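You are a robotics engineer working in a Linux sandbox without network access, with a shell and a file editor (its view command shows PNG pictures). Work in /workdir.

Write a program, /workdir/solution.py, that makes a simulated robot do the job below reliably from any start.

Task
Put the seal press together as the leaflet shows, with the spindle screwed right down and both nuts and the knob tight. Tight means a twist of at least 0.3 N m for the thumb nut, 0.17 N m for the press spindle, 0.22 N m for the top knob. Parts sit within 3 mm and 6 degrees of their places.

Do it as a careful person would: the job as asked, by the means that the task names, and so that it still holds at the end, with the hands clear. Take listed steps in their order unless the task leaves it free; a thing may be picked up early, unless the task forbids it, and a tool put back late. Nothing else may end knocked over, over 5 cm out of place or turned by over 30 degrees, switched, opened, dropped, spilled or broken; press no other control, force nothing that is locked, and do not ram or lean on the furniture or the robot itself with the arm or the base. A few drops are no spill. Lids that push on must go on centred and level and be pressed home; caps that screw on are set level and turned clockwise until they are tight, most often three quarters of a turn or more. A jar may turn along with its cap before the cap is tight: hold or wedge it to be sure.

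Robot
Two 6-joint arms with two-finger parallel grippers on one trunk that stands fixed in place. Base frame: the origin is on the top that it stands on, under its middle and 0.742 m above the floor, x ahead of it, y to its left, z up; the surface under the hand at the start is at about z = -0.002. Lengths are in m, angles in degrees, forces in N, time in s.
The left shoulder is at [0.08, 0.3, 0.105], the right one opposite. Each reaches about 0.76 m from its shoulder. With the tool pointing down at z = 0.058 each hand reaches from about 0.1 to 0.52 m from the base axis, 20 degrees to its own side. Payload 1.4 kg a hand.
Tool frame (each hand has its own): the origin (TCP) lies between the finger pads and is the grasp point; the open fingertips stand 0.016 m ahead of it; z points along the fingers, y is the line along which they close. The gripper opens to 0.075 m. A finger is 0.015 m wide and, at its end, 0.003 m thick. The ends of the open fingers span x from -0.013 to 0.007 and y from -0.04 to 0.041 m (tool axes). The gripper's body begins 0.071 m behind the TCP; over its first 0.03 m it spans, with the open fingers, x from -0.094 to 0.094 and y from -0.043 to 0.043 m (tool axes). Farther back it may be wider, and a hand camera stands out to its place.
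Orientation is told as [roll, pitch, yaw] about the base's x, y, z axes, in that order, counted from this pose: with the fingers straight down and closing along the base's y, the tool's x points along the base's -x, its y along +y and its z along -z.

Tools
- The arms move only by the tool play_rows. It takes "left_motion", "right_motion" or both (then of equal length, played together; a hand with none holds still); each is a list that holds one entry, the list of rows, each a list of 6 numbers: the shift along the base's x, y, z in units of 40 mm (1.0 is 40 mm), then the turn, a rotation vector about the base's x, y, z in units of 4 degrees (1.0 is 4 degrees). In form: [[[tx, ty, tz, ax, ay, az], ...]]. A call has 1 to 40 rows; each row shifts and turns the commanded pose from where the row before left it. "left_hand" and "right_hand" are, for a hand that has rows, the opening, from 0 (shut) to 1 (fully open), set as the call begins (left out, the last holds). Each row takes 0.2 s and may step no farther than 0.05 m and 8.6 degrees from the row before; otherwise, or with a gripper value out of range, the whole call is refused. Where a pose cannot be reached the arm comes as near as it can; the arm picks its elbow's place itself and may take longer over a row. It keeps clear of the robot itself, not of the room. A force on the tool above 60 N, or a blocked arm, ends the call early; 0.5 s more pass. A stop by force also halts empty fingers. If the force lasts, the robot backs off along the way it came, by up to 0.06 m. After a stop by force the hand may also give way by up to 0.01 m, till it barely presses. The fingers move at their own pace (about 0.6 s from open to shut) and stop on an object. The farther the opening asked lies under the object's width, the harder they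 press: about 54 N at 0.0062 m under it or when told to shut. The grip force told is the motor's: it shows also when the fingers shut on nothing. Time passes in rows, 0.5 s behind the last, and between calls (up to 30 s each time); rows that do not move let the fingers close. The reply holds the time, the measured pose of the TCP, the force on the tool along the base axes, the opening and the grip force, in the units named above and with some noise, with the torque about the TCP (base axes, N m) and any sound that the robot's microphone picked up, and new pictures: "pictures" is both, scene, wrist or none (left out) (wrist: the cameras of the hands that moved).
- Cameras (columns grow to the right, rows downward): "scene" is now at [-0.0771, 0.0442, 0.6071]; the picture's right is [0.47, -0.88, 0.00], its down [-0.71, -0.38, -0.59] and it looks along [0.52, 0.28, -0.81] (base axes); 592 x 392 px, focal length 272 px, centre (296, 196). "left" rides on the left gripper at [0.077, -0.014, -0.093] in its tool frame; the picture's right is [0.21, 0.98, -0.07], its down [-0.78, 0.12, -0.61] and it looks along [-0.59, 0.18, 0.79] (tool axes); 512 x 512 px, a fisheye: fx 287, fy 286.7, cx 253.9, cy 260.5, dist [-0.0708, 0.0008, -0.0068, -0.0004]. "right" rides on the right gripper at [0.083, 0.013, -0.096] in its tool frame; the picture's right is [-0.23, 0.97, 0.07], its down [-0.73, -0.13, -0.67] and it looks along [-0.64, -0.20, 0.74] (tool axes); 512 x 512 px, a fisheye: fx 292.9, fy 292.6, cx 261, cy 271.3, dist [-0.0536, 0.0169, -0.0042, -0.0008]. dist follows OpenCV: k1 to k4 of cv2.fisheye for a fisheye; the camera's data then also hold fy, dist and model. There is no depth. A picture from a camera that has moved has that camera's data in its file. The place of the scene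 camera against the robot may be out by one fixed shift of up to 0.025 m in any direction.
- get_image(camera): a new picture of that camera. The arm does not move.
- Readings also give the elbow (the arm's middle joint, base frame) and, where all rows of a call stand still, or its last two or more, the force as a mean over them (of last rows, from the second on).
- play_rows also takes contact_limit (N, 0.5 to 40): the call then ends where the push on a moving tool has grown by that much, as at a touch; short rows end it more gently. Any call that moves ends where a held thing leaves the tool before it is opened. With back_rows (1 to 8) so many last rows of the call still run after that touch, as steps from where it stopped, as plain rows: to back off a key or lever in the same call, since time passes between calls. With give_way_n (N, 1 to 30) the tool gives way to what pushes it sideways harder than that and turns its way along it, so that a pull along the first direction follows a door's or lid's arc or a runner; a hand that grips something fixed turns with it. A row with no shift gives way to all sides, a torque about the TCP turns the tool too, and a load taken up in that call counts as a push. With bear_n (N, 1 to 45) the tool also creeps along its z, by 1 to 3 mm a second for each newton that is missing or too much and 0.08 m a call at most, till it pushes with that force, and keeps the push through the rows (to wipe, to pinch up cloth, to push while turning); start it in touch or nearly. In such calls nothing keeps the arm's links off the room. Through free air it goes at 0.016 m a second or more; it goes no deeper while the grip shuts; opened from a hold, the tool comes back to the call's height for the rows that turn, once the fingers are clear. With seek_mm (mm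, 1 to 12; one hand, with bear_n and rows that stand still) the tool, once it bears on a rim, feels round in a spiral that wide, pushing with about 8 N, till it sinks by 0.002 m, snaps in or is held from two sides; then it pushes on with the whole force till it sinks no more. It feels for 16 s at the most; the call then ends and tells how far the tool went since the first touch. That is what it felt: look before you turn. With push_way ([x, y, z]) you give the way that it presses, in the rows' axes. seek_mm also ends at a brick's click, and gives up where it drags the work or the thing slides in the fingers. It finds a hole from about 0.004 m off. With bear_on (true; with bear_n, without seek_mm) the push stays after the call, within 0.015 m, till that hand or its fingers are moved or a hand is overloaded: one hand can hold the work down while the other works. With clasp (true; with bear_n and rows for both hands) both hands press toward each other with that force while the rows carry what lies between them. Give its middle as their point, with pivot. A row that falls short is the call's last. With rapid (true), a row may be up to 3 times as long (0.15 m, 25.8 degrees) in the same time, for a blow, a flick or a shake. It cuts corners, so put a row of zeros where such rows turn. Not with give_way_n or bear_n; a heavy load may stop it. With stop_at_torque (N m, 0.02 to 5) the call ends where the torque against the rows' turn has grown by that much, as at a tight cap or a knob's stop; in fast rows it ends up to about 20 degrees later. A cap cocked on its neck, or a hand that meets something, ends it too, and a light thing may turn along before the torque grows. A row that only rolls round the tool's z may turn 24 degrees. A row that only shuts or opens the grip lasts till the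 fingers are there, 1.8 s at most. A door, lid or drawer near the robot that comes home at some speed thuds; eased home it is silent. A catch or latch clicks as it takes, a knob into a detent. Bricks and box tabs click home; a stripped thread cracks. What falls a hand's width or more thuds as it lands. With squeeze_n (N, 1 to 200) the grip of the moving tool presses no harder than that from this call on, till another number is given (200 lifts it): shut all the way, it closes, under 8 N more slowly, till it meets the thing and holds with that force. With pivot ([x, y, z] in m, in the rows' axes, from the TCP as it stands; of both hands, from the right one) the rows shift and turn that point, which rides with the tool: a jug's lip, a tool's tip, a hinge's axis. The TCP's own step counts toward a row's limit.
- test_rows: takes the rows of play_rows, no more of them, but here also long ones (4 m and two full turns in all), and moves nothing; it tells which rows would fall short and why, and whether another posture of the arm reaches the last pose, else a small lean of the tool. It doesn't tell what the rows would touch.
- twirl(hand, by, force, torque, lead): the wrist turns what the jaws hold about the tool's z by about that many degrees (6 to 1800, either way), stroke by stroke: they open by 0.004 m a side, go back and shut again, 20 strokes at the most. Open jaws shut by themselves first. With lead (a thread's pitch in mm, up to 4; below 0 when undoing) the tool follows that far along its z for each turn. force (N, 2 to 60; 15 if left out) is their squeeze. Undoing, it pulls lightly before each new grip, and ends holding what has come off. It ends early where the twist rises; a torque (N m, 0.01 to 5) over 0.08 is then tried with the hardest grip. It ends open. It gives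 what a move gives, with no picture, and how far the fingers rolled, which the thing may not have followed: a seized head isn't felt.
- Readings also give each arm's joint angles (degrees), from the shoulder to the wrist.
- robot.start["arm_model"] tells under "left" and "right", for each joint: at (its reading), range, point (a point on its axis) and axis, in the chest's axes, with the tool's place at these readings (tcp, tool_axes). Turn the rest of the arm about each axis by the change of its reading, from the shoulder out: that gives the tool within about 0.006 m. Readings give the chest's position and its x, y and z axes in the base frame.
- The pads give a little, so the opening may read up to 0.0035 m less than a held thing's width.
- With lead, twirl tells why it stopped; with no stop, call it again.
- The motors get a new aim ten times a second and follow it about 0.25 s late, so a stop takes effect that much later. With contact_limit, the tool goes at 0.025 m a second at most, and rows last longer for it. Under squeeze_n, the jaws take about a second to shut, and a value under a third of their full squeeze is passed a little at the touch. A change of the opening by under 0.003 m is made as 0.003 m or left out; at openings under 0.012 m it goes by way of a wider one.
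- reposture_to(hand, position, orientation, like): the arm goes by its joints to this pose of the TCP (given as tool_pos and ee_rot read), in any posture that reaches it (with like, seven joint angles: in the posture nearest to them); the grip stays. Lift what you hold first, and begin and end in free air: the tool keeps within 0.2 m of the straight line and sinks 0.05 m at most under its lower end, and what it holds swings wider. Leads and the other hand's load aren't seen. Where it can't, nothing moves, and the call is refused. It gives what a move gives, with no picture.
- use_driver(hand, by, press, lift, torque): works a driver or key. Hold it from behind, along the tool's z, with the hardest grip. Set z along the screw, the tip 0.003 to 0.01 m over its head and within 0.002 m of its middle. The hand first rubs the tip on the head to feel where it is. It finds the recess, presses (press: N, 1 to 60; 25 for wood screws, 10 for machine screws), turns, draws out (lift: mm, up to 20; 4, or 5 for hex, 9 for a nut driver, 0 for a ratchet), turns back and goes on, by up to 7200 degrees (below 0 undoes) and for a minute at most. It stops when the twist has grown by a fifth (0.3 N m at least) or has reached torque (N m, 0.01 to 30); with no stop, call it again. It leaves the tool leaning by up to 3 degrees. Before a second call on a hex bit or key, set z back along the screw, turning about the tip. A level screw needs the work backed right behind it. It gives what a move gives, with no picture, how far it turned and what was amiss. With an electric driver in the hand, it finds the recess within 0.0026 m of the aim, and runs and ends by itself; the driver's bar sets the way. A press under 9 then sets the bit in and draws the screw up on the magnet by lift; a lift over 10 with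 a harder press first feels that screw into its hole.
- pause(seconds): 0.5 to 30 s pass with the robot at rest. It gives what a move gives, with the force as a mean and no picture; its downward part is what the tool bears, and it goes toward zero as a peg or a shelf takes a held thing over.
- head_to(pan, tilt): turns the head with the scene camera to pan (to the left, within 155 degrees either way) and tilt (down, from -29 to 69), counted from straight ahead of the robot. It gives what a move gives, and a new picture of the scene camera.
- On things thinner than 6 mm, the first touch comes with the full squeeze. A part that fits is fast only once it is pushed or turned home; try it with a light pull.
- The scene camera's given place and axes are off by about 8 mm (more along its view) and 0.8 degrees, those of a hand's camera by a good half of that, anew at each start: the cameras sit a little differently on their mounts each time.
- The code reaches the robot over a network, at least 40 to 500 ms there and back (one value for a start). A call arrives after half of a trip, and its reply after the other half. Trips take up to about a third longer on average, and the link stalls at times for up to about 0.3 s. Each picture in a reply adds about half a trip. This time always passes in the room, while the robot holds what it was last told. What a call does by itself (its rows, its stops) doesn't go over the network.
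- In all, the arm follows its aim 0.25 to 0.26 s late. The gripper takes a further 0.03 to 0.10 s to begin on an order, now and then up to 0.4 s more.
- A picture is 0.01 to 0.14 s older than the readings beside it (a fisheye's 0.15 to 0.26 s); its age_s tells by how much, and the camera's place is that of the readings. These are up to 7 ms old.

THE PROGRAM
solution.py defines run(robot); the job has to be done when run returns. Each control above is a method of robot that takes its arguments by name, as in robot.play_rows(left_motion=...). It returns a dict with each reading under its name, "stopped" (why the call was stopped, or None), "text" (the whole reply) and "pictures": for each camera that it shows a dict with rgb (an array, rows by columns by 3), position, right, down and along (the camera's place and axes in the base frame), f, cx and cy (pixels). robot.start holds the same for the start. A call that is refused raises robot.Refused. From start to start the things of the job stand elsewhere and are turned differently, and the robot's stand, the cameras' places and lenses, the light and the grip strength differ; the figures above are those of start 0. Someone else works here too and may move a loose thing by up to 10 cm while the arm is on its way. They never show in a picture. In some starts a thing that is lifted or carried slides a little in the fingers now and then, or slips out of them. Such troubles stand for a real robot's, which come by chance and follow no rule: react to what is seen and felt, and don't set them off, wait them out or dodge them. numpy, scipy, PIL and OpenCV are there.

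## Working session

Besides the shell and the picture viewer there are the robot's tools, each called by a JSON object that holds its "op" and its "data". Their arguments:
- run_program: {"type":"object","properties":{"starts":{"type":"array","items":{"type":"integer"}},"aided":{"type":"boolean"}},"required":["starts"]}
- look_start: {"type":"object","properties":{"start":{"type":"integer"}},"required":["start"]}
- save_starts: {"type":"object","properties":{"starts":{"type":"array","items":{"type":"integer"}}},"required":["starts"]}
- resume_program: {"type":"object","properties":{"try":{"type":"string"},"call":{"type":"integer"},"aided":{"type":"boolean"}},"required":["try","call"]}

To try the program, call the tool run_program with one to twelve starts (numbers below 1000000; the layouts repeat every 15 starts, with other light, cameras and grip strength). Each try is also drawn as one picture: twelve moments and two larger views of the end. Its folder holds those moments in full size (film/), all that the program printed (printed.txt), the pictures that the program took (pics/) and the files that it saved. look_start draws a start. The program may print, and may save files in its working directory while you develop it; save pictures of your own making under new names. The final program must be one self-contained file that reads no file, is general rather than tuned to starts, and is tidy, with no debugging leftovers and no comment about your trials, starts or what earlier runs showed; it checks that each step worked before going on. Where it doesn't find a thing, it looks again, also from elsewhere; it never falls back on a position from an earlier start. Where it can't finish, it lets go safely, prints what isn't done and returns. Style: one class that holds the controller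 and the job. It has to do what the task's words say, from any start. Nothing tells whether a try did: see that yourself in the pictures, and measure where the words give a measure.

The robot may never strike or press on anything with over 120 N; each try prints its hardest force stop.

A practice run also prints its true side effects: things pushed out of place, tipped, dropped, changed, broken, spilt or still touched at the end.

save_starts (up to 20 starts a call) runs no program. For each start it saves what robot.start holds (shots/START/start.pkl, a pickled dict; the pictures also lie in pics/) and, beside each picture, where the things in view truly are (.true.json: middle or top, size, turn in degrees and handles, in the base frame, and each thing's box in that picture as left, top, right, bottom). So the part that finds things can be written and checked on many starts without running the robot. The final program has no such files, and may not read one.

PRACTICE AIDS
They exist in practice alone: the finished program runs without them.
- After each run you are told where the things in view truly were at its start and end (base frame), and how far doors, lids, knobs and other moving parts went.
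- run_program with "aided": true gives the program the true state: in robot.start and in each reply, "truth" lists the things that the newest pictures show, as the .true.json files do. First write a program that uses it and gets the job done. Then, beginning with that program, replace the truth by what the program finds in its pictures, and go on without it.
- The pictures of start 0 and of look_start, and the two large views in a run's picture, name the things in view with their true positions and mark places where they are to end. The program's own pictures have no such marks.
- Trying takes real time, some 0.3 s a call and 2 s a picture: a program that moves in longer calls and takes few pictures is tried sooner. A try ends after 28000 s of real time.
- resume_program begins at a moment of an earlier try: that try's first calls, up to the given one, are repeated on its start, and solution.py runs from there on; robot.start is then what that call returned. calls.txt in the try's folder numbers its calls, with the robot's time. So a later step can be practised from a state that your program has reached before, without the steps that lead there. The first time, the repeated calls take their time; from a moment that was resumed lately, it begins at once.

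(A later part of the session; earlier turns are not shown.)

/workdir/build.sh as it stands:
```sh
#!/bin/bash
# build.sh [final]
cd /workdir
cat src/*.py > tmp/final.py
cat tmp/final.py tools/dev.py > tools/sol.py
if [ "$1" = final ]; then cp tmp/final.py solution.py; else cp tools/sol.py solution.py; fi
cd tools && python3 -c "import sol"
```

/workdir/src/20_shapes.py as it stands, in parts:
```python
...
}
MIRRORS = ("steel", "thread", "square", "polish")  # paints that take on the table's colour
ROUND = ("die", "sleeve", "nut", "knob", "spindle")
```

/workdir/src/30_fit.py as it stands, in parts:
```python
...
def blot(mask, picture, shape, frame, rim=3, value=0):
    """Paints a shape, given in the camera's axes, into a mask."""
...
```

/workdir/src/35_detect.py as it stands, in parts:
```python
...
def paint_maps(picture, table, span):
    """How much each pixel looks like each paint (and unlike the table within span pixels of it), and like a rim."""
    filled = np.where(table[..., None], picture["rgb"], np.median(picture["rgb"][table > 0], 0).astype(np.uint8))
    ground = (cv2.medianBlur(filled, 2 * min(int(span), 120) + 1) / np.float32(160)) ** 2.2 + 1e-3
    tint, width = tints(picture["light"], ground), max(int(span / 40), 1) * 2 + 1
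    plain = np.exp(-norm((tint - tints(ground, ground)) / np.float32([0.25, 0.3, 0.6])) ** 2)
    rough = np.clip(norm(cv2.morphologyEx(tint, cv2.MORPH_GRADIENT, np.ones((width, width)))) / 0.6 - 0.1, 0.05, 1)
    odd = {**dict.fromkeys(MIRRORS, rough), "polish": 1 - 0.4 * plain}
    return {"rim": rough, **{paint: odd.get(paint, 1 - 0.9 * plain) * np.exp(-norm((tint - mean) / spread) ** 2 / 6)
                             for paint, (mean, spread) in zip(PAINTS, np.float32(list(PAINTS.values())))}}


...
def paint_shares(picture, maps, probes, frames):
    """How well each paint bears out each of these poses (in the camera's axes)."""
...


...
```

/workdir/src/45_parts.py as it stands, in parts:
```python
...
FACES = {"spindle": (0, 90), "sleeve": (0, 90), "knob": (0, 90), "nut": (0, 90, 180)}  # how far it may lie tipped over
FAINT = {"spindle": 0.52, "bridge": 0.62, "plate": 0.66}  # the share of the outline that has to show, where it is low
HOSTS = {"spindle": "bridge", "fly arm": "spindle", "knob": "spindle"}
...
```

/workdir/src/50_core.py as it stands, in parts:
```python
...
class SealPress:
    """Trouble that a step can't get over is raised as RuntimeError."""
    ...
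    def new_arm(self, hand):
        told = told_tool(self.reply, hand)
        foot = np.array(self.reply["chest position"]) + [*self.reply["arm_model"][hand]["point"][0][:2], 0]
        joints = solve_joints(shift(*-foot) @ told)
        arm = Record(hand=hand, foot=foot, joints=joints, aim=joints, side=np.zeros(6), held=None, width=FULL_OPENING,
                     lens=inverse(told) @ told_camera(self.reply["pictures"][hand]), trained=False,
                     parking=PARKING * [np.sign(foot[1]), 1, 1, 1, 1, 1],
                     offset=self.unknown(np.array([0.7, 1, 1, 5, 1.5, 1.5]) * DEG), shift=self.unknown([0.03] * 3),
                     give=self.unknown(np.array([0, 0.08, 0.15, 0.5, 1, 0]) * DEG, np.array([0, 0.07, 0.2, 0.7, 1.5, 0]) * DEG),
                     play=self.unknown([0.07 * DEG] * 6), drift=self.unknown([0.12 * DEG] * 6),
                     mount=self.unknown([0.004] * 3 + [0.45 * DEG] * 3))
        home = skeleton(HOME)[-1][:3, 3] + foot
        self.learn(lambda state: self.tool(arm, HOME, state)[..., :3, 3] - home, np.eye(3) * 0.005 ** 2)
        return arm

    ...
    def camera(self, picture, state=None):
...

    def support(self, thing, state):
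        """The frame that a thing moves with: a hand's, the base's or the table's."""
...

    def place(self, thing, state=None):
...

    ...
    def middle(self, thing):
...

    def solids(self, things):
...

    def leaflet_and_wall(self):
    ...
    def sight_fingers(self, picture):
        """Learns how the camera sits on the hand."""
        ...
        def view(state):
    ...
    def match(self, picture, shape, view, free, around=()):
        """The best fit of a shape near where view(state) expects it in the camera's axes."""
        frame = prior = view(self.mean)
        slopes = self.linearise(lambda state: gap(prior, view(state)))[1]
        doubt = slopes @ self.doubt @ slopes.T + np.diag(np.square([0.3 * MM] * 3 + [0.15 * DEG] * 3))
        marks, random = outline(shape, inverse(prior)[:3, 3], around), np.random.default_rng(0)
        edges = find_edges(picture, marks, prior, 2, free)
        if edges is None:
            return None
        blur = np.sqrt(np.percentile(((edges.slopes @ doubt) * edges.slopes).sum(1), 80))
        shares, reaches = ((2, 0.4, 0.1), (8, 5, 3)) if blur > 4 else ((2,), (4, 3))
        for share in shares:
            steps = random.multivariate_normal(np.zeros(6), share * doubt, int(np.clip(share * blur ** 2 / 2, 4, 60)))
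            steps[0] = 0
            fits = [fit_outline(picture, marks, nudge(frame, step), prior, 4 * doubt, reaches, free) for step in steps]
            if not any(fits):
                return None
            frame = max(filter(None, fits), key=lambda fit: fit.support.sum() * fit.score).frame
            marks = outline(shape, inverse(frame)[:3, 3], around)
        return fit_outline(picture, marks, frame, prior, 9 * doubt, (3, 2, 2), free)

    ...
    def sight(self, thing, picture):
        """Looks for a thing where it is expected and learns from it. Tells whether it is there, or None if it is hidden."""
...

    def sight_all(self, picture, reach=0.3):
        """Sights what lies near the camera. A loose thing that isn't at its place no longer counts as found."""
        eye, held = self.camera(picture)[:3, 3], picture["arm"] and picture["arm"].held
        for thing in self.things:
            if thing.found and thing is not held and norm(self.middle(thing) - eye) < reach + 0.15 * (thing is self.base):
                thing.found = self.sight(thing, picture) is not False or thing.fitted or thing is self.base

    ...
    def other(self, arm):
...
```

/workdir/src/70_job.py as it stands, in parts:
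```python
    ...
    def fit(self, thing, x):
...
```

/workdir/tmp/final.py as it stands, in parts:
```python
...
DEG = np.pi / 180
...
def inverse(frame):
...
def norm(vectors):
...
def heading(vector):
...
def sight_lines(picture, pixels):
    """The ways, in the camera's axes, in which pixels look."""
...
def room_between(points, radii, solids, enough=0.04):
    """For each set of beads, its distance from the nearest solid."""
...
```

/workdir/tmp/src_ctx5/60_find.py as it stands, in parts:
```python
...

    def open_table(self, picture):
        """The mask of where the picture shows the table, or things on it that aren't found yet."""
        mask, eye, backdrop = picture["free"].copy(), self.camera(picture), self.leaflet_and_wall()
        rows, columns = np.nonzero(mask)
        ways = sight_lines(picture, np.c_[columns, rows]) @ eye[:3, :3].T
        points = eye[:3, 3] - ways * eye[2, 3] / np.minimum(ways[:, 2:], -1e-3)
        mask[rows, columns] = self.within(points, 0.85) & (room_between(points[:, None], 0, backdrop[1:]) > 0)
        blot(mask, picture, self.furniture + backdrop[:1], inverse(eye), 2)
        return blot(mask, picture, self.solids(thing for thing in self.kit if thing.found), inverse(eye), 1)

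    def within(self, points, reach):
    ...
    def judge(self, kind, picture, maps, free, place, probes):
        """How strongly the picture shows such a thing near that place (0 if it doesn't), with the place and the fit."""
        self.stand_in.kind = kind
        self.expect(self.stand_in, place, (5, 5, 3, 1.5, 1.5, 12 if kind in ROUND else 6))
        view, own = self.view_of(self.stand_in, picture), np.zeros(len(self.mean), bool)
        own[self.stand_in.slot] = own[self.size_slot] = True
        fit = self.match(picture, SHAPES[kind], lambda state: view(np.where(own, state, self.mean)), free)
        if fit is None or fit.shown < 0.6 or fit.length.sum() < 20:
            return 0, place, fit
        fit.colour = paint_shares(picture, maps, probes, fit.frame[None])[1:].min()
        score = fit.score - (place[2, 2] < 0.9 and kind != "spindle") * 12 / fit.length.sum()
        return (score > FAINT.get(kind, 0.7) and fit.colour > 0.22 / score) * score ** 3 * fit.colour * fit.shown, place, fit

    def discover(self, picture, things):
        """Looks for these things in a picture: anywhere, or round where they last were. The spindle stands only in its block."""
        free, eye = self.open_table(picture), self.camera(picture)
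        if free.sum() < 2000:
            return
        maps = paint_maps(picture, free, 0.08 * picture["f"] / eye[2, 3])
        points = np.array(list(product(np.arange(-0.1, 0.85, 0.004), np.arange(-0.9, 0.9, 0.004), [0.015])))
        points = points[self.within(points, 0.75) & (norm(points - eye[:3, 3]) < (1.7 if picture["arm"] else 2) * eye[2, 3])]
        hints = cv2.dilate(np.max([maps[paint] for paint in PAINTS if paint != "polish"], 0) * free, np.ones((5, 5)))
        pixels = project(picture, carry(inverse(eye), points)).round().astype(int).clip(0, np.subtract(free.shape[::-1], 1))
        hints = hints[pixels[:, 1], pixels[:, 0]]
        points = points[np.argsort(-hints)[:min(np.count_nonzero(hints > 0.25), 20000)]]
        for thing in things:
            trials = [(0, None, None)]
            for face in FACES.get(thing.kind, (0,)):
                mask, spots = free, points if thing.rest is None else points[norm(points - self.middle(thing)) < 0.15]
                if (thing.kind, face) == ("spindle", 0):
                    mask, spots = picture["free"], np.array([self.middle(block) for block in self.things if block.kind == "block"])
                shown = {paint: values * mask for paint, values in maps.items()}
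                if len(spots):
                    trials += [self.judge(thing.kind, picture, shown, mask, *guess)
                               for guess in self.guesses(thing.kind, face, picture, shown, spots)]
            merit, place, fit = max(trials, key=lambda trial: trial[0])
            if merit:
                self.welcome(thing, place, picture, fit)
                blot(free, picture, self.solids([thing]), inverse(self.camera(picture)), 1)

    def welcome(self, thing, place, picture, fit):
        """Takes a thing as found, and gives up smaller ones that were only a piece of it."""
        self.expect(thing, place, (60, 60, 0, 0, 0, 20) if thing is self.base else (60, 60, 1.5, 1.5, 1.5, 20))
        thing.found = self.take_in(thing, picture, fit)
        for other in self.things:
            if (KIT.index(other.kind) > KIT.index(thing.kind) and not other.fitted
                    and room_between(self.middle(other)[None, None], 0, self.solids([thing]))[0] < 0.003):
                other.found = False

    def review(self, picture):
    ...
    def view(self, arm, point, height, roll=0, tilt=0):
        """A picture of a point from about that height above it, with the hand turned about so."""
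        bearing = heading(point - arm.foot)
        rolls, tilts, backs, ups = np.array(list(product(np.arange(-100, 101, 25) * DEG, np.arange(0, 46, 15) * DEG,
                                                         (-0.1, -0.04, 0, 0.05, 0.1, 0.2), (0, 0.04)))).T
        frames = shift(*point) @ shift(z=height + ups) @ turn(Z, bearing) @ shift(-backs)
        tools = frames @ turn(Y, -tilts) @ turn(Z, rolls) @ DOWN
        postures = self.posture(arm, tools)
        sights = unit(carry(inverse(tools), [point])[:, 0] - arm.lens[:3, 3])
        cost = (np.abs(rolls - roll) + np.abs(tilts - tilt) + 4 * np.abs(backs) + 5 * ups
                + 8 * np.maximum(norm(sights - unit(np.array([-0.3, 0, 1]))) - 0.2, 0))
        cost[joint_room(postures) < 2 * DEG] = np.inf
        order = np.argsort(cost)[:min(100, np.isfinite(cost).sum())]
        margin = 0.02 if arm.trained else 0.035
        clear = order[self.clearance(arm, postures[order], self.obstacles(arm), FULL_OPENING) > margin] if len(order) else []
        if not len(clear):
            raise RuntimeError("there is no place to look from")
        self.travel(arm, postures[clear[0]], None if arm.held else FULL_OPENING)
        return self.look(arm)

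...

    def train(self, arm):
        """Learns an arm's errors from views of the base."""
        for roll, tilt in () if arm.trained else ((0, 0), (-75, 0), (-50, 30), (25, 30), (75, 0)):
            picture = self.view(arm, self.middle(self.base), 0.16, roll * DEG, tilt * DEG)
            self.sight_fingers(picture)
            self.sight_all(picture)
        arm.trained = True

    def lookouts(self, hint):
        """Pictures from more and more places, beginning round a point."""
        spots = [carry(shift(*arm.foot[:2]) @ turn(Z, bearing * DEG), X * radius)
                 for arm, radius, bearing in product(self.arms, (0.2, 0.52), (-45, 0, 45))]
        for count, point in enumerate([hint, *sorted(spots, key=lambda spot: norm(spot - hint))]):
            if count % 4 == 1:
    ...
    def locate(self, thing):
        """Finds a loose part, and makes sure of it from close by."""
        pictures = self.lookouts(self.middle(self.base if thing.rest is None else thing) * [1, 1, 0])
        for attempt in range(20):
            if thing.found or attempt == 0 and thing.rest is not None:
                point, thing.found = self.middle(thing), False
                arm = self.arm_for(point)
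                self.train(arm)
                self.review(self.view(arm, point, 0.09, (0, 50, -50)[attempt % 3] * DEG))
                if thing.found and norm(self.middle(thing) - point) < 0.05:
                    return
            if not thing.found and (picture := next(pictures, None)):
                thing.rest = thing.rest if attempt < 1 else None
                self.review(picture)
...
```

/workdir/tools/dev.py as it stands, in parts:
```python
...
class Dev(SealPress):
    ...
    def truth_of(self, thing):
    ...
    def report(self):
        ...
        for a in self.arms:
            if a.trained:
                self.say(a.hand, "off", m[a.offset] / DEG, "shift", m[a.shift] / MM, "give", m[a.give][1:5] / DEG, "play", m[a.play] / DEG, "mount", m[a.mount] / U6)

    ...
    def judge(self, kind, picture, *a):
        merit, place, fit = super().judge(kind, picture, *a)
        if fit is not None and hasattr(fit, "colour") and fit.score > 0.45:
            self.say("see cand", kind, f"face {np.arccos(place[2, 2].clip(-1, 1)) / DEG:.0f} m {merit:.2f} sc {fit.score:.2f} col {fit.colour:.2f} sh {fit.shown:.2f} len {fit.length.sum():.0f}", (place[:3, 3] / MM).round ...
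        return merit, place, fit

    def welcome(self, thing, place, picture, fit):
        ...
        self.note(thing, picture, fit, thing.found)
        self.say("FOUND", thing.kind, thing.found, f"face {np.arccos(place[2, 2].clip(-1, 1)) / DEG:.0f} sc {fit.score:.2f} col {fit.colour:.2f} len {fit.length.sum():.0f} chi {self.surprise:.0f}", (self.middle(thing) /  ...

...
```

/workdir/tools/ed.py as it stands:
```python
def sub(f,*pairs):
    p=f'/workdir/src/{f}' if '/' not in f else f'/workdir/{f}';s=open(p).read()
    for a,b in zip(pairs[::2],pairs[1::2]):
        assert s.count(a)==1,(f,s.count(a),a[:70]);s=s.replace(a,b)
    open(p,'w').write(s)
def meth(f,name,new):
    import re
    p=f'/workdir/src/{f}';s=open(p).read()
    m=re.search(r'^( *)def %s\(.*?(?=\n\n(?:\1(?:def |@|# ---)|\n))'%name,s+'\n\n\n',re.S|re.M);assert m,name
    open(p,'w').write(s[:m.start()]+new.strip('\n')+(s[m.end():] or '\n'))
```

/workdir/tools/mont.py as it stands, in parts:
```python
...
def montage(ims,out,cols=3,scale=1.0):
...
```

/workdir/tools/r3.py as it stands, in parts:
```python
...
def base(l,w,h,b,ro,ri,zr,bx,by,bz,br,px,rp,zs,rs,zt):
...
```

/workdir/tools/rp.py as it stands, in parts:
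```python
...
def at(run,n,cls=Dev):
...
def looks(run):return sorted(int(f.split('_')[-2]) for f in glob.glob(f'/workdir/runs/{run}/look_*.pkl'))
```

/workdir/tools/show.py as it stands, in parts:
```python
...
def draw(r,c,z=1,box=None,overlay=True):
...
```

View /workdir/tmp/a.png

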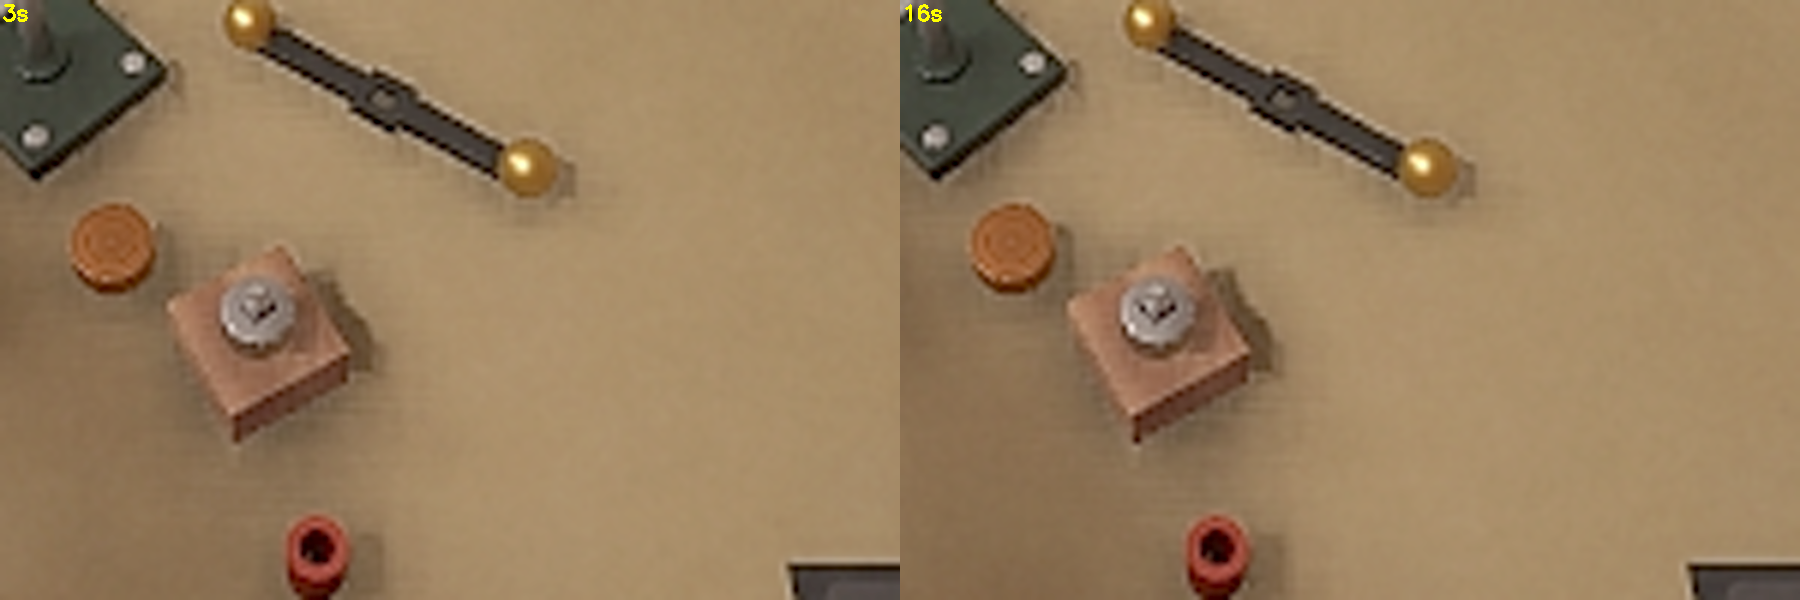

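```bash
cd /workdir/tools && python3 - <<'E'
from ed import *
sub('20_shapes.py','''MIRRORS = ("steel", "thread", "square", "polish")  # paints that take on the table's colour''','''PALE = ("steel", "thread", "square", "polish", "wood")  # paints that may look much like the table''')
sub('30_fit.py','MIRRORS','PALE')
sub('35_detect.py','''{**dict.fromkeys(MIRRORS, rough), "polish": 1 - 0.4 * plain}''','''{"polish": 1 - 0.4 * plain, "steel": rough, "thread": rough, "square": rough}''')
meth('60_find.py','open_table','''
    def unexplained(self, picture):
        """The mask of what is neither the robot nor a thing already found, and the mask of the table in that."""
        mask, eye, backdrop = picture["free"].copy(), self.camera(picture), self.leaflet_and_wall()
        blot(mask, picture, self.furniture, inverse(eye), 2)
        table = blot(mask, picture, self.solids(thing for thing in self.kit if thing.found), inverse(eye), 1).copy()
        rows, columns = np.nonzero(table)
        ways = sight_lines(picture, np.c_[columns, rows]) @ eye[:3, :3].T
        points = eye[:3, 3] - ways * eye[2, 3] / np.minimum(ways[:, 2:], -1e-3)
        table[rows, columns] = self.within(points, 0.85) & (room_between(points[:, None], 0, backdrop[1:]) > 0)
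        return mask, blot(table, picture, backdrop[:1], inverse(eye), 2)
''')
sub('60_find.py','''        free, eye = self.open_table(picture), self.camera(picture)
        if free.sum() < 2000:
            return
        maps = paint_maps(picture, free, 0.08''','''        (free, table), eye = self.unexplained(picture), self.camera(picture)
        if table.sum() < 2000:
            return
        maps = paint_maps(picture, table, 0.08''',
'''np.arange(-0.9, 0.9, 0.004), [0.015])))''','''np.arange(-0.9, 0.9, 0.004), [0.01])))''',
'''(norm(points - eye[:3, 3]) < (1.7 if picture["arm"] else 2) * eye[2, 3])]''','''(norm(points - eye[:3, 3]) < max(2.2 * eye[2, 3] - 0.12, 0.33))]''',
'''if paint != "polish"], 0) * free, np.ones''','''if paint != "polish"], 0) * table, np.ones''',
'''        fit.colour = paint_shares(picture, maps, probes, fit.frame[None])[1:].min()
''','''        fit.colours = paint_shares(picture, maps, probes, fit.frame[None])[1:]
''',
'''        return (score > FAINT.get(kind, 0.7) and fit.colour > 0.22 / score) * score ** 3 * fit.colour * fit.shown, place, fit''',
'''        likely = score > FAINT.get(kind, 0.7) and fit.colours.min() > 0.2 / score
        return likely * score ** 3 * np.exp(np.log(fit.colours + 1e-9).mean()) * fit.shown, place, fit''',
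'''                self.review(self.view(arm, point, 0.09, (0, 50, -50)[attempt % 3] * DEG))
''','''                picture = self.view(arm, point, 0.09, (0, 50, -50)[attempt % 3] * DEG)
                self.review(picture)
                thing.found = thing.found or bool(self.sight(thing, picture))
''')
meth('60_find.py','train','''
    def train(self, arm):
        """Learns an arm's errors from five good views of the base."""
        for roll, tilt in ((0, 0), (-75, 0), (-50, 30), (25, 30), (75, 0), (25, 0), (-25, 15), (50, 15), (-50, 0), (0, 30)):
            if arm.lessons < 5:
                picture = self.view(arm, self.middle(self.base), 0.16, roll * DEG, tilt * DEG)
                self.sight_fingers(picture)
                if self.sight(self.base, picture):
                    self.sight_parts(picture)
                    arm.lessons += 1
        if arm.lessons < 3:
            raise RuntimeError(f"the {arm.hand} hand's camera does not show the base")
''')
sub('60_find.py','margin = 0.02 if arm.trained else 0.035','margin = 0.02 if arm.lessons > 2 else 0.035')
sub('50_core.py','trained=False','lessons=0')
meth('50_core.py','sight_all','''
    def sight_parts(self, picture, reach=0.3):
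        """Sights what lies near the camera. A loose thing that isn't at its place no longer counts as found."""
        eye, held = self.camera(picture)[:3, 3], picture["arm"] and picture["arm"].held
        for thing in self.kit[1:]:
            if thing.found and thing is not held and norm(self.middle(thing) - eye) < reach:
                thing.found = self.sight(thing, picture) is not False or thing.fitted

    def sight_all(self, picture, reach=0.3):
        if norm(self.middle(self.base) - self.camera(picture)[:3, 3]) < reach + 0.15:
            self.sight(self.base, picture)
        self.sight_parts(picture, reach)
''')
sub('tools/dev.py','if a.trained','if a.lessons','hasattr(fit, "colour")','hasattr(fit, "colours")','m {merit:.2f} sc {fit.score:.2f} col {fit.colour:.2f}','m {merit:.2f} sc {fit.score:.2f} col {fit.colours.min():.2f}','col {fit.colour:.2f} len','col {fit.colours.min():.2f} len')
E
cd .. && ./build.sh && cd tools && cat > h7.py <<'E'
# replay all logged discovers; print wrong or missed
from rp import *
for run in sys.argv[1:]:
    txt=open(f'/workdir/runs/{run}/dev.txt').read().split('\n');tgt={};k=None
    for l in txt:
        if '> locate' in l:k=l.split('locate ')[1]
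        if l[:1]=='[' and '< view' in l:tgt[int(l[1:].split()[0])]=k
    good=0;res=[]
    for n in looks(run):
        j,p=at(run,n);out=[];j.say=lambda *a:out.append(' '.join(map(str,a)))
        want=[t for t in j.kit if not t.found];j.discover(p,want)
        for t in want:
            if t.found:
                s=j.truth_of(t)
                if not s:res.append(f'{n}:{t.kind} NOTRUTH');continue
                e=np.array(s[5:s.find(']')].split(),float);face=np.arccos(j.place(t)[2,2])/DEG
                if norm(e[:2])>(8 if p['arm'] else 32) or abs(face-float(s.split()[-1])%180)>20:res.append(f'{n}{"w" if p["arm"] else "s"}:{t.kind} WRONG {e} f{face:.0f}')
                else:good+=1
            elif tgt.get(n)==t.kind:res.append(f'{n}:{t.kind} miss')
    print(run[-2:],good,res,flush=True)
E
(python3 h7.py 017_start{15,16,17,18,20,21} > ../tmp/o1 & python3 h7.py 017_start{22,23,24,25,26,27} > ../tmp/o2; wait); cat ../tmp/o1 ../tmp/o2
```

```text
15 24 ['3s:spindle WRONG [540.  160.1 -23.5] f90', '16s:spindle WRONG [ 10.5   1.3 -20.5] f90']
16 30 ['32:spindle miss', '42:spindle miss', '44w:spindle WRONG [-116.5  240.3   -0.1] f90', '50w:spindle WRONG [-9.  -4.8  0.2] f91', '52:spindle miss', '56:spindle miss', '58:spindle miss', '60w:spindle WRONG [-135.1  240.2    0.4] f90', '63:spindle miss', '66:spindle miss', '72w:spindle WRONG [-113.1  237.3   -0.3] f90', '74:spindle miss', '77:spindle miss', '82w:spindle WRONG [-18.   -1.    1.5] f91', '86w:spindle WRONG [-143.8  272.7    1.3] f91']
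17 25 ['21w:block WRONG [-7.  -4.7  1.6] f0']
18 24 ['15w:sleeve WRONG [ 7.7 -5.4 -3.2] f89', '21:spindle miss']
20 24 ['15w:plate WRONG [-8.3  3.7  3. ] f1', '15w:nut WRONG [-6.6  8.6  2.7] f0']
21 24 []
22 22 ['25:spindle miss']
23 26 ['3:block NOTRUTH']
24 21 ['3s:nut WRONG [ -42.1 -144.1    5.4] f0', '24:die miss', '26:die miss', '44:plate miss']
25 23 []
26 30 ['21:spindle miss', '23:spindle miss', '29:spindle miss', '33:spindle miss', '39:spindle miss', '45:spindle miss', '47:spindle miss', '49:spindle miss', '55:spindle miss', '57:spindle miss', '60:spindle miss', '63w:spindle WRONG [-8.2  1.1  2.5] f90']
27 25 ['25:fly arm miss']
```

```bash
cd /workdir/tools && cat > h8.py <<'E'
from rp import *
for s,n,kind in eval(sys.argv[1]):
    j,p=at(f'{sys.argv[2] if len(sys.argv)>2 else "017"}_start{s}',n);t=[t for t in j.kit if t.kind==kind and not t.found][0];C=[]
    def judge(kind,pic,*a):
        m,pl,f=SealPress.judge(j,kind,pic,*a)
        if f is not None:C.append((f.support.sum()/f.length.sum(),f.score,f.shown,*getattr(f,'colours',[]),heading(pl[:,2])))
        return m,pl,f
    j.judge=judge;j.say=lambda *a:0;j.discover(p,[t]);print(s,n,kind,*[np.round(c,2) for c in sorted(C)[::-1][:3]])
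E
python3 h8.py "[(16,n,'spindle') for n in (32,42,52,56,50,82)]+[(18,21,'spindle'),(22,25,'spindle'),(24,44,'plate'),(24,3,'nut')]+[(26,n,'spindle') for n in (21,23,33,63)]"
```

```text
Traceback (most recent call last):
  File "/workdir/tools/h8.py", line 8, in <module>
    j.judge=judge;j.say=lambda *a:0;j.discover(p,[t]);print(s,n,kind,*[np.round(c,2) for c in sorted(C)[::-1][:3]])
                                                                       ~~~~~~~~^^^^^
ValueError: setting an array element with a sequence. The requested array has an inhomogeneous shape after 1 dimensions. The detected shape was (7,) + inhomogeneous part.
```

```bash
cd /workdir/tools && python3 - <<'E'
from ed import *
sub('60_find.py','fit.frame[None])[1:]\n','fit.frame[None])[1:, 0]\n')
E
../build.sh; python3 h8.py "[(16,n,'spindle') for n in (32,42,52,56,50,82)]+[(18,21,'spindle'),(22,25,'spindle'),(24,44,'plate'),(24,3,'nut')]+[(26,n,'spindle') for n in (21,23,33,63)]"
```

```text
16 32 spindle [ 0.49  0.42  1.    0.24  0.45  0.51 -0.92] [ 0.44  0.31  1.    0.67  0.76  0.65 -0.79] [ 0.43  0.27  1.    0.81  0.43  0.73 -0.39]
16 42 spindle [ 0.46  0.39  1.    0.8   0.44  0.75 -0.79] [0.45 0.43 1.   0.69 0.57 0.25 2.75] [0.45 0.34 0.97 0.55 0.34 0.72 2.36]
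16 52 spindle [0.47 0.47 1.   0.46 0.48 0.2  2.36] [ 0.44  0.34  1.    0.73  0.29  0.83 -0.39] [ 0.43  0.26  1.    0.66  0.77  0.69 -0.79]
16 56 spindle [ 0.5   0.41  1.    0.32  0.45  0.46 -0.39] [0.49 0.41 1.   0.37 0.71 0.73 2.36] [0.45 0.45 1.   0.73 0.69 0.65 0.  ]
16 50 spindle [ 0.68  0.68  1.    0.83  0.61  0.79 -2.75] [0.61 0.61 1.   0.8  0.59 0.85 0.52] [ 0.6   0.6   1.    0.9   0.54  0.87 -2.62]
16 82 spindle [0.66 0.66 1.   0.88 0.81 0.74 3.14] [ 0.64  0.64  1.    0.68  0.79  0.87 -0.  ] [ 0.39  0.38  1.    0.61  0.63  0.57 -0.79]
18 21 spindle [0.6  0.6  1.   0.67 0.3  0.69 2.49] [0.58 0.58 1.   0.66 0.3  0.7  2.49] [ 0.47  0.47  1.    0.71  0.33  0.41 -0.65]
22 25 spindle [ 0.53  0.53  1.    0.81  0.31  0.74 -0.65] [0.52 0.52 1.   0.61 0.37 0.78 2.49] [0.51 0.51 1.   0.46 0.57 0.78 2.36]
24 44 plate [0.74 0.71 0.97 0.66 0.67 0.59 0.  ] [0.62 0.62 0.76 0.34 0.45 0.58 0.  ] [0.45 0.27 1.   0.4  0.48 0.57 0.  ]
24 3 nut [0.94 0.94 1.   0.8  0.  ] [0.92 0.92 1.   0.7  0.  ] [0.89 0.89 1.   0.71 0.36 0.  ]
26 21 spindle [ 0.49  0.41  0.93  0.82  0.46  0.66 -0.26] [ 0.46  0.42  1.    0.4   0.29  0.59 -0.26] [0.46 0.31 0.97 0.38 0.28 0.66 2.88]
26 23 spindle [ 0.46  0.46  1.    0.5   0.6   0.75 -0.39] [ 0.45  0.38  1.    0.79  0.46  0.65 -0.39] [ 0.43  0.43  1.    0.76  0.32  0.62 -0.39]
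26 33 spindle [ 0.48  0.43  1.    0.58  0.53  0.81 -0.65] [ 0.46  0.46  1.    0.62  0.57  0.57 -2.36] [0.45 0.45 1.   0.49 0.7  0.82 0.79]
26 63 spindle [ 0.66  0.66  1.    0.78  0.8   0.84 -0.13] [0.61 0.61 1.   0.89 0.82 0.67 3.01] [0.51 0.47 1.   0.92 0.74 0.65 2.36]
```

```bash
cd /workdir/tools && python3 - <<'E'
from ed import *
sub('60_find.py','''                mask, spots = free, points if thing.rest is None else points[norm(points - self.middle(thing)) < 0.15]
                if (thing.kind, face) == ("spindle", 0):
                    mask, spots = picture["free"], np.array([self.middle(block) for block in self.things if block.kind == "block"])
                shown = {paint: values * mask for paint, values in maps.items()}
                if len(spots):
                    trials += [self.judge(thing.kind, picture, shown, mask, *guess)
''','''                mask, spots = table, points if thing.rest is None else points[norm(points - self.middle(thing)) < 0.15]
                if (thing.kind, face) == ("spindle", 0):
                    mask, spots = picture["free"], np.array([self.middle(block) for block in self.things if block.kind == "block"])
                shown = {paint: values * mask for paint, values in maps.items()}
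                if len(spots):
                    trials += [self.judge(thing.kind, picture, shown, free | mask, *guess)
''','''                blot(free, picture, self.solids([thing]), inverse(self.camera(picture)), 1)
''','''                table &= blot(free, picture, self.solids([thing]), inverse(self.camera(picture)), 1)
''','fit.colours.min() > 0.2 / score','fit.colours.min() > 0.22')
E
../build.sh; (python3 h7.py 017_start{15,16,17,18,20,21} > ../tmp/o1 & python3 h7.py 017_start{22,23,24,25,26,27} > ../tmp/o2; wait); cat ../tmp/o1 ../tmp/o2
```

```text
15 22 ['3s:spindle WRONG [ 20.7   0.7 -23.5] f90', '16s:spindle WRONG [ 10.5   1.3 -20.5] f90', '36:sleeve miss', '38w:sleeve WRONG [-6.1 -1.6 -1.3] f89']
16 35 ['44:spindle miss', '50w:spindle WRONG [-14.6 -10.3  -0.2] f90', '58:spindle miss', '60:spindle miss', '63:spindle miss', '66:spindle miss', '72:spindle miss', '74:spindle miss', '77:spindle miss', '82w:spindle WRONG [-14.9  -0.8   1.1] f91']
17 24 ['21w:block WRONG [-7.  -4.7  1.6] f0']
18 25 ['15w:sleeve WRONG [ 7.7 -5.4 -3.2] f89']
20 24 ['15w:plate WRONG [-8.3  3.7  3. ] f1', '15w:nut WRONG [-6.6  8.6  2.7] f0']
21 24 []
22 23 []
23 26 ['3:block NOTRUTH']
24 21 ['3s:nut WRONG [ -42.1 -143.9    5.4] f0', '24:die miss', '26:die miss', '44:plate miss']
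25 23 []
26 32 ['21:spindle miss', '23:spindle miss', '29:spindle miss', '39:spindle miss', '45:spindle miss', '47:spindle miss', '49:spindle miss', '55:spindle miss', '57:spindle miss', '60:spindle miss']
27 25 ['25:fly arm miss']
```

```bash
cd /workdir/tools && python3 - <<'E'
from ed import *
sub('60_find.py','shown = {paint: values * mask for paint, values in maps.items()}','shown = {paint: values * (free if paint == "hole" else mask) for paint, values in maps.items()}')
E
../build.sh; python3 - <<'E'
from rp import *
from show import draw
ims=[]
for s,n,box in((24,3,(150,120,200,150)),(24,44,None),(15,3,(220,170,200,150))):
    j,p=at(f'017_start{s}',n);out=[];j.say=lambda *a:out.append(' '.join(map(str,a)));j.discover(p,[t for t in j.kit if not t.found])
    print(*[l[:100] for l in out if (s,n)==(24,3) and 'nut' in l and 'm 0.00' not in l or n==44 and 'plate' in l or s==15 and 'block' in l],sep='\n')
    ims.append(draw(j.reply,list(j.reply['pictures'])[0],3 if box else 1,box))
montage(ims,'/workdir/tmp/a.png',3)
E
```

```text
see cand nut face 0 m 0.66 sc 0.94 col 0.80 sh 1.00 len 36 [144.  52.  -3.]
see cand nut face 0 m 0.55 sc 0.92 col 0.70 sh 1.00 len 33 [248. 268.  -3.]
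see cand nut face 0 m 0.34 sc 0.79 col 0.69 sh 1.00 len 32 [312. 388.  -3.]
FOUND nut True face 0 sc 0.94 col 0.80 len 36 chi 0 [143.  52.   8.] err [ 14.5 -18.    5.4] true [0
see cand nut face 0 m 0.55 sc 0.92 col 0.70 sh 1.00 len 33 [248. 268.  -3.]
see cand nut face 0 m 0.32 sc 0.78 col 0.69 sh 1.00 len 32 [312. 388.  -3.]
FOUND nut True face 0 sc 0.92 col 0.70 len 33 chi 0 [255. 274.   8.] err [ -42.2 -143.9    5.4] true
see cand plate face 0 m 0.22 sc 0.71 col 0.59 sh 0.97 len 712 [364. 516.  -5.]
see cand plate face 0 m 0.00 sc 0.62 col 0.34 sh 0.76 len 483 [428. 512.  -5.]
FOUND plate False face 0 sc 0.71 col 0.59 len 712 chi 58 [364. 516.  15.] err [ 1.  -5.   3.1] true 
not found ['plate']
see cand block face 0 m 0.00 sc 0.65 col 0.49 sh 1.00 len 100 [184.  -4.  -4.]
see cand block face 0 m 0.00 sc 0.47 col 0.65 sh 1.00 len 109 [ 40. 148.  -4.]
see cand block face 0 m 0.00 sc 0.47 col 0.48 sh 1.00 len 97 [160. -12.  -4.]
not found ['block']
```

View /workdir/tmp/a.png

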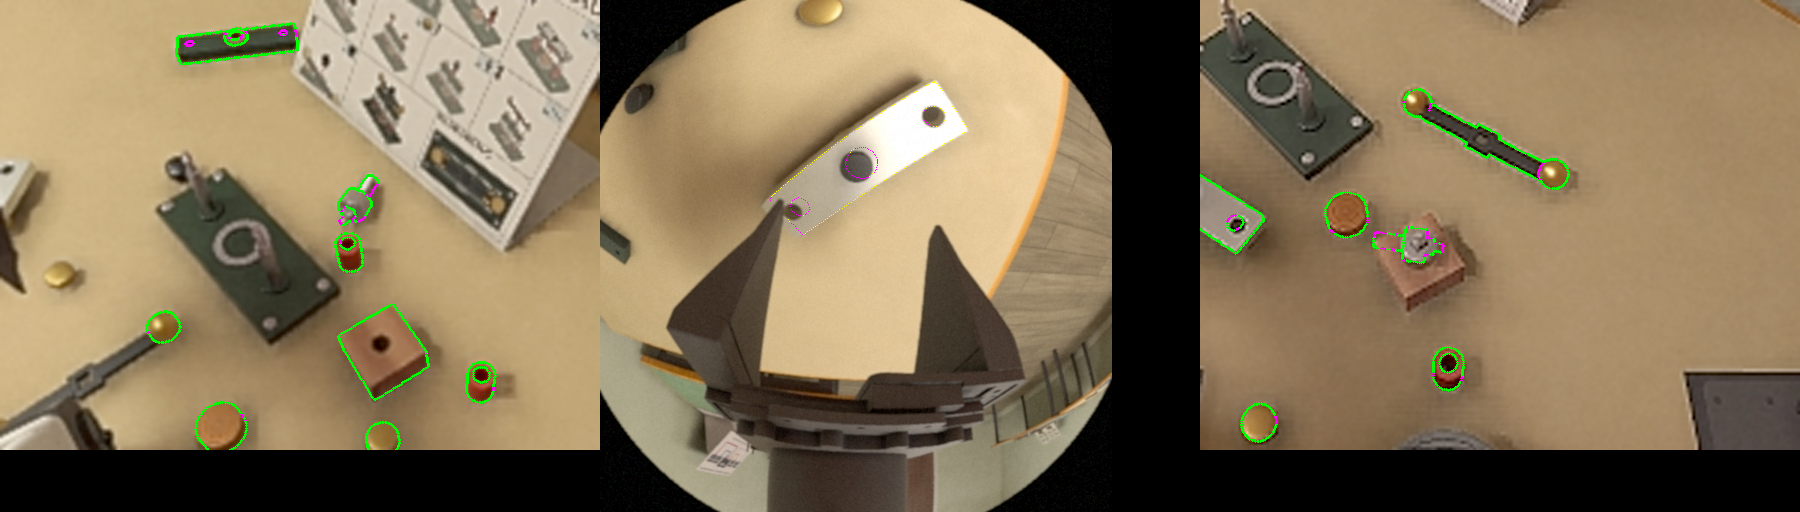

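```bash
cd /workdir/tools && python3 - <<'E'
from ed import *
sub('45_parts.py','"spindle": 0.52, ','"spindle": 0.52, "block": 0.6, ')
sub('50_core.py','int(np.clip(share * blur ** 2 / 2, 4, 60))','int(np.clip(share * blur ** 2 / 2, 3 * len(shares), 60))')
sub('60_find.py','                other.found = False\n','                other.found, other.rest = False, None\n',
'thing.found = thing.found or bool(self.sight(thing, picture))','thing.found = thing.found or thing.rest is not None and bool(self.sight(thing, picture))')
E
cp opt.py opt_inspect.py; echo 'OPT.update(trace="locate fetch take seize put_down rake staging choose_grasp fit hover pass_gate push_home start_thread is_fast screw_down tighten height_on_seat let_go")' > opt.py; ../build.sh; timeout 550 python3 mock.py 3 2>&1 | tail -3 | cut -c1-200
```

```text
    return frame @ pose(position=step[..., :3]) @ turn(step[..., 3:])
           ~~~~~~^~~~~~~~~~~~~~~~~~~~~~~~~~~~~~
ValueError: matmul: Input operand 0 does not have enough dimensions (has 0, gufunc core with signature (n?,k),(k,m?)->(n?,m?) requires 1)
```

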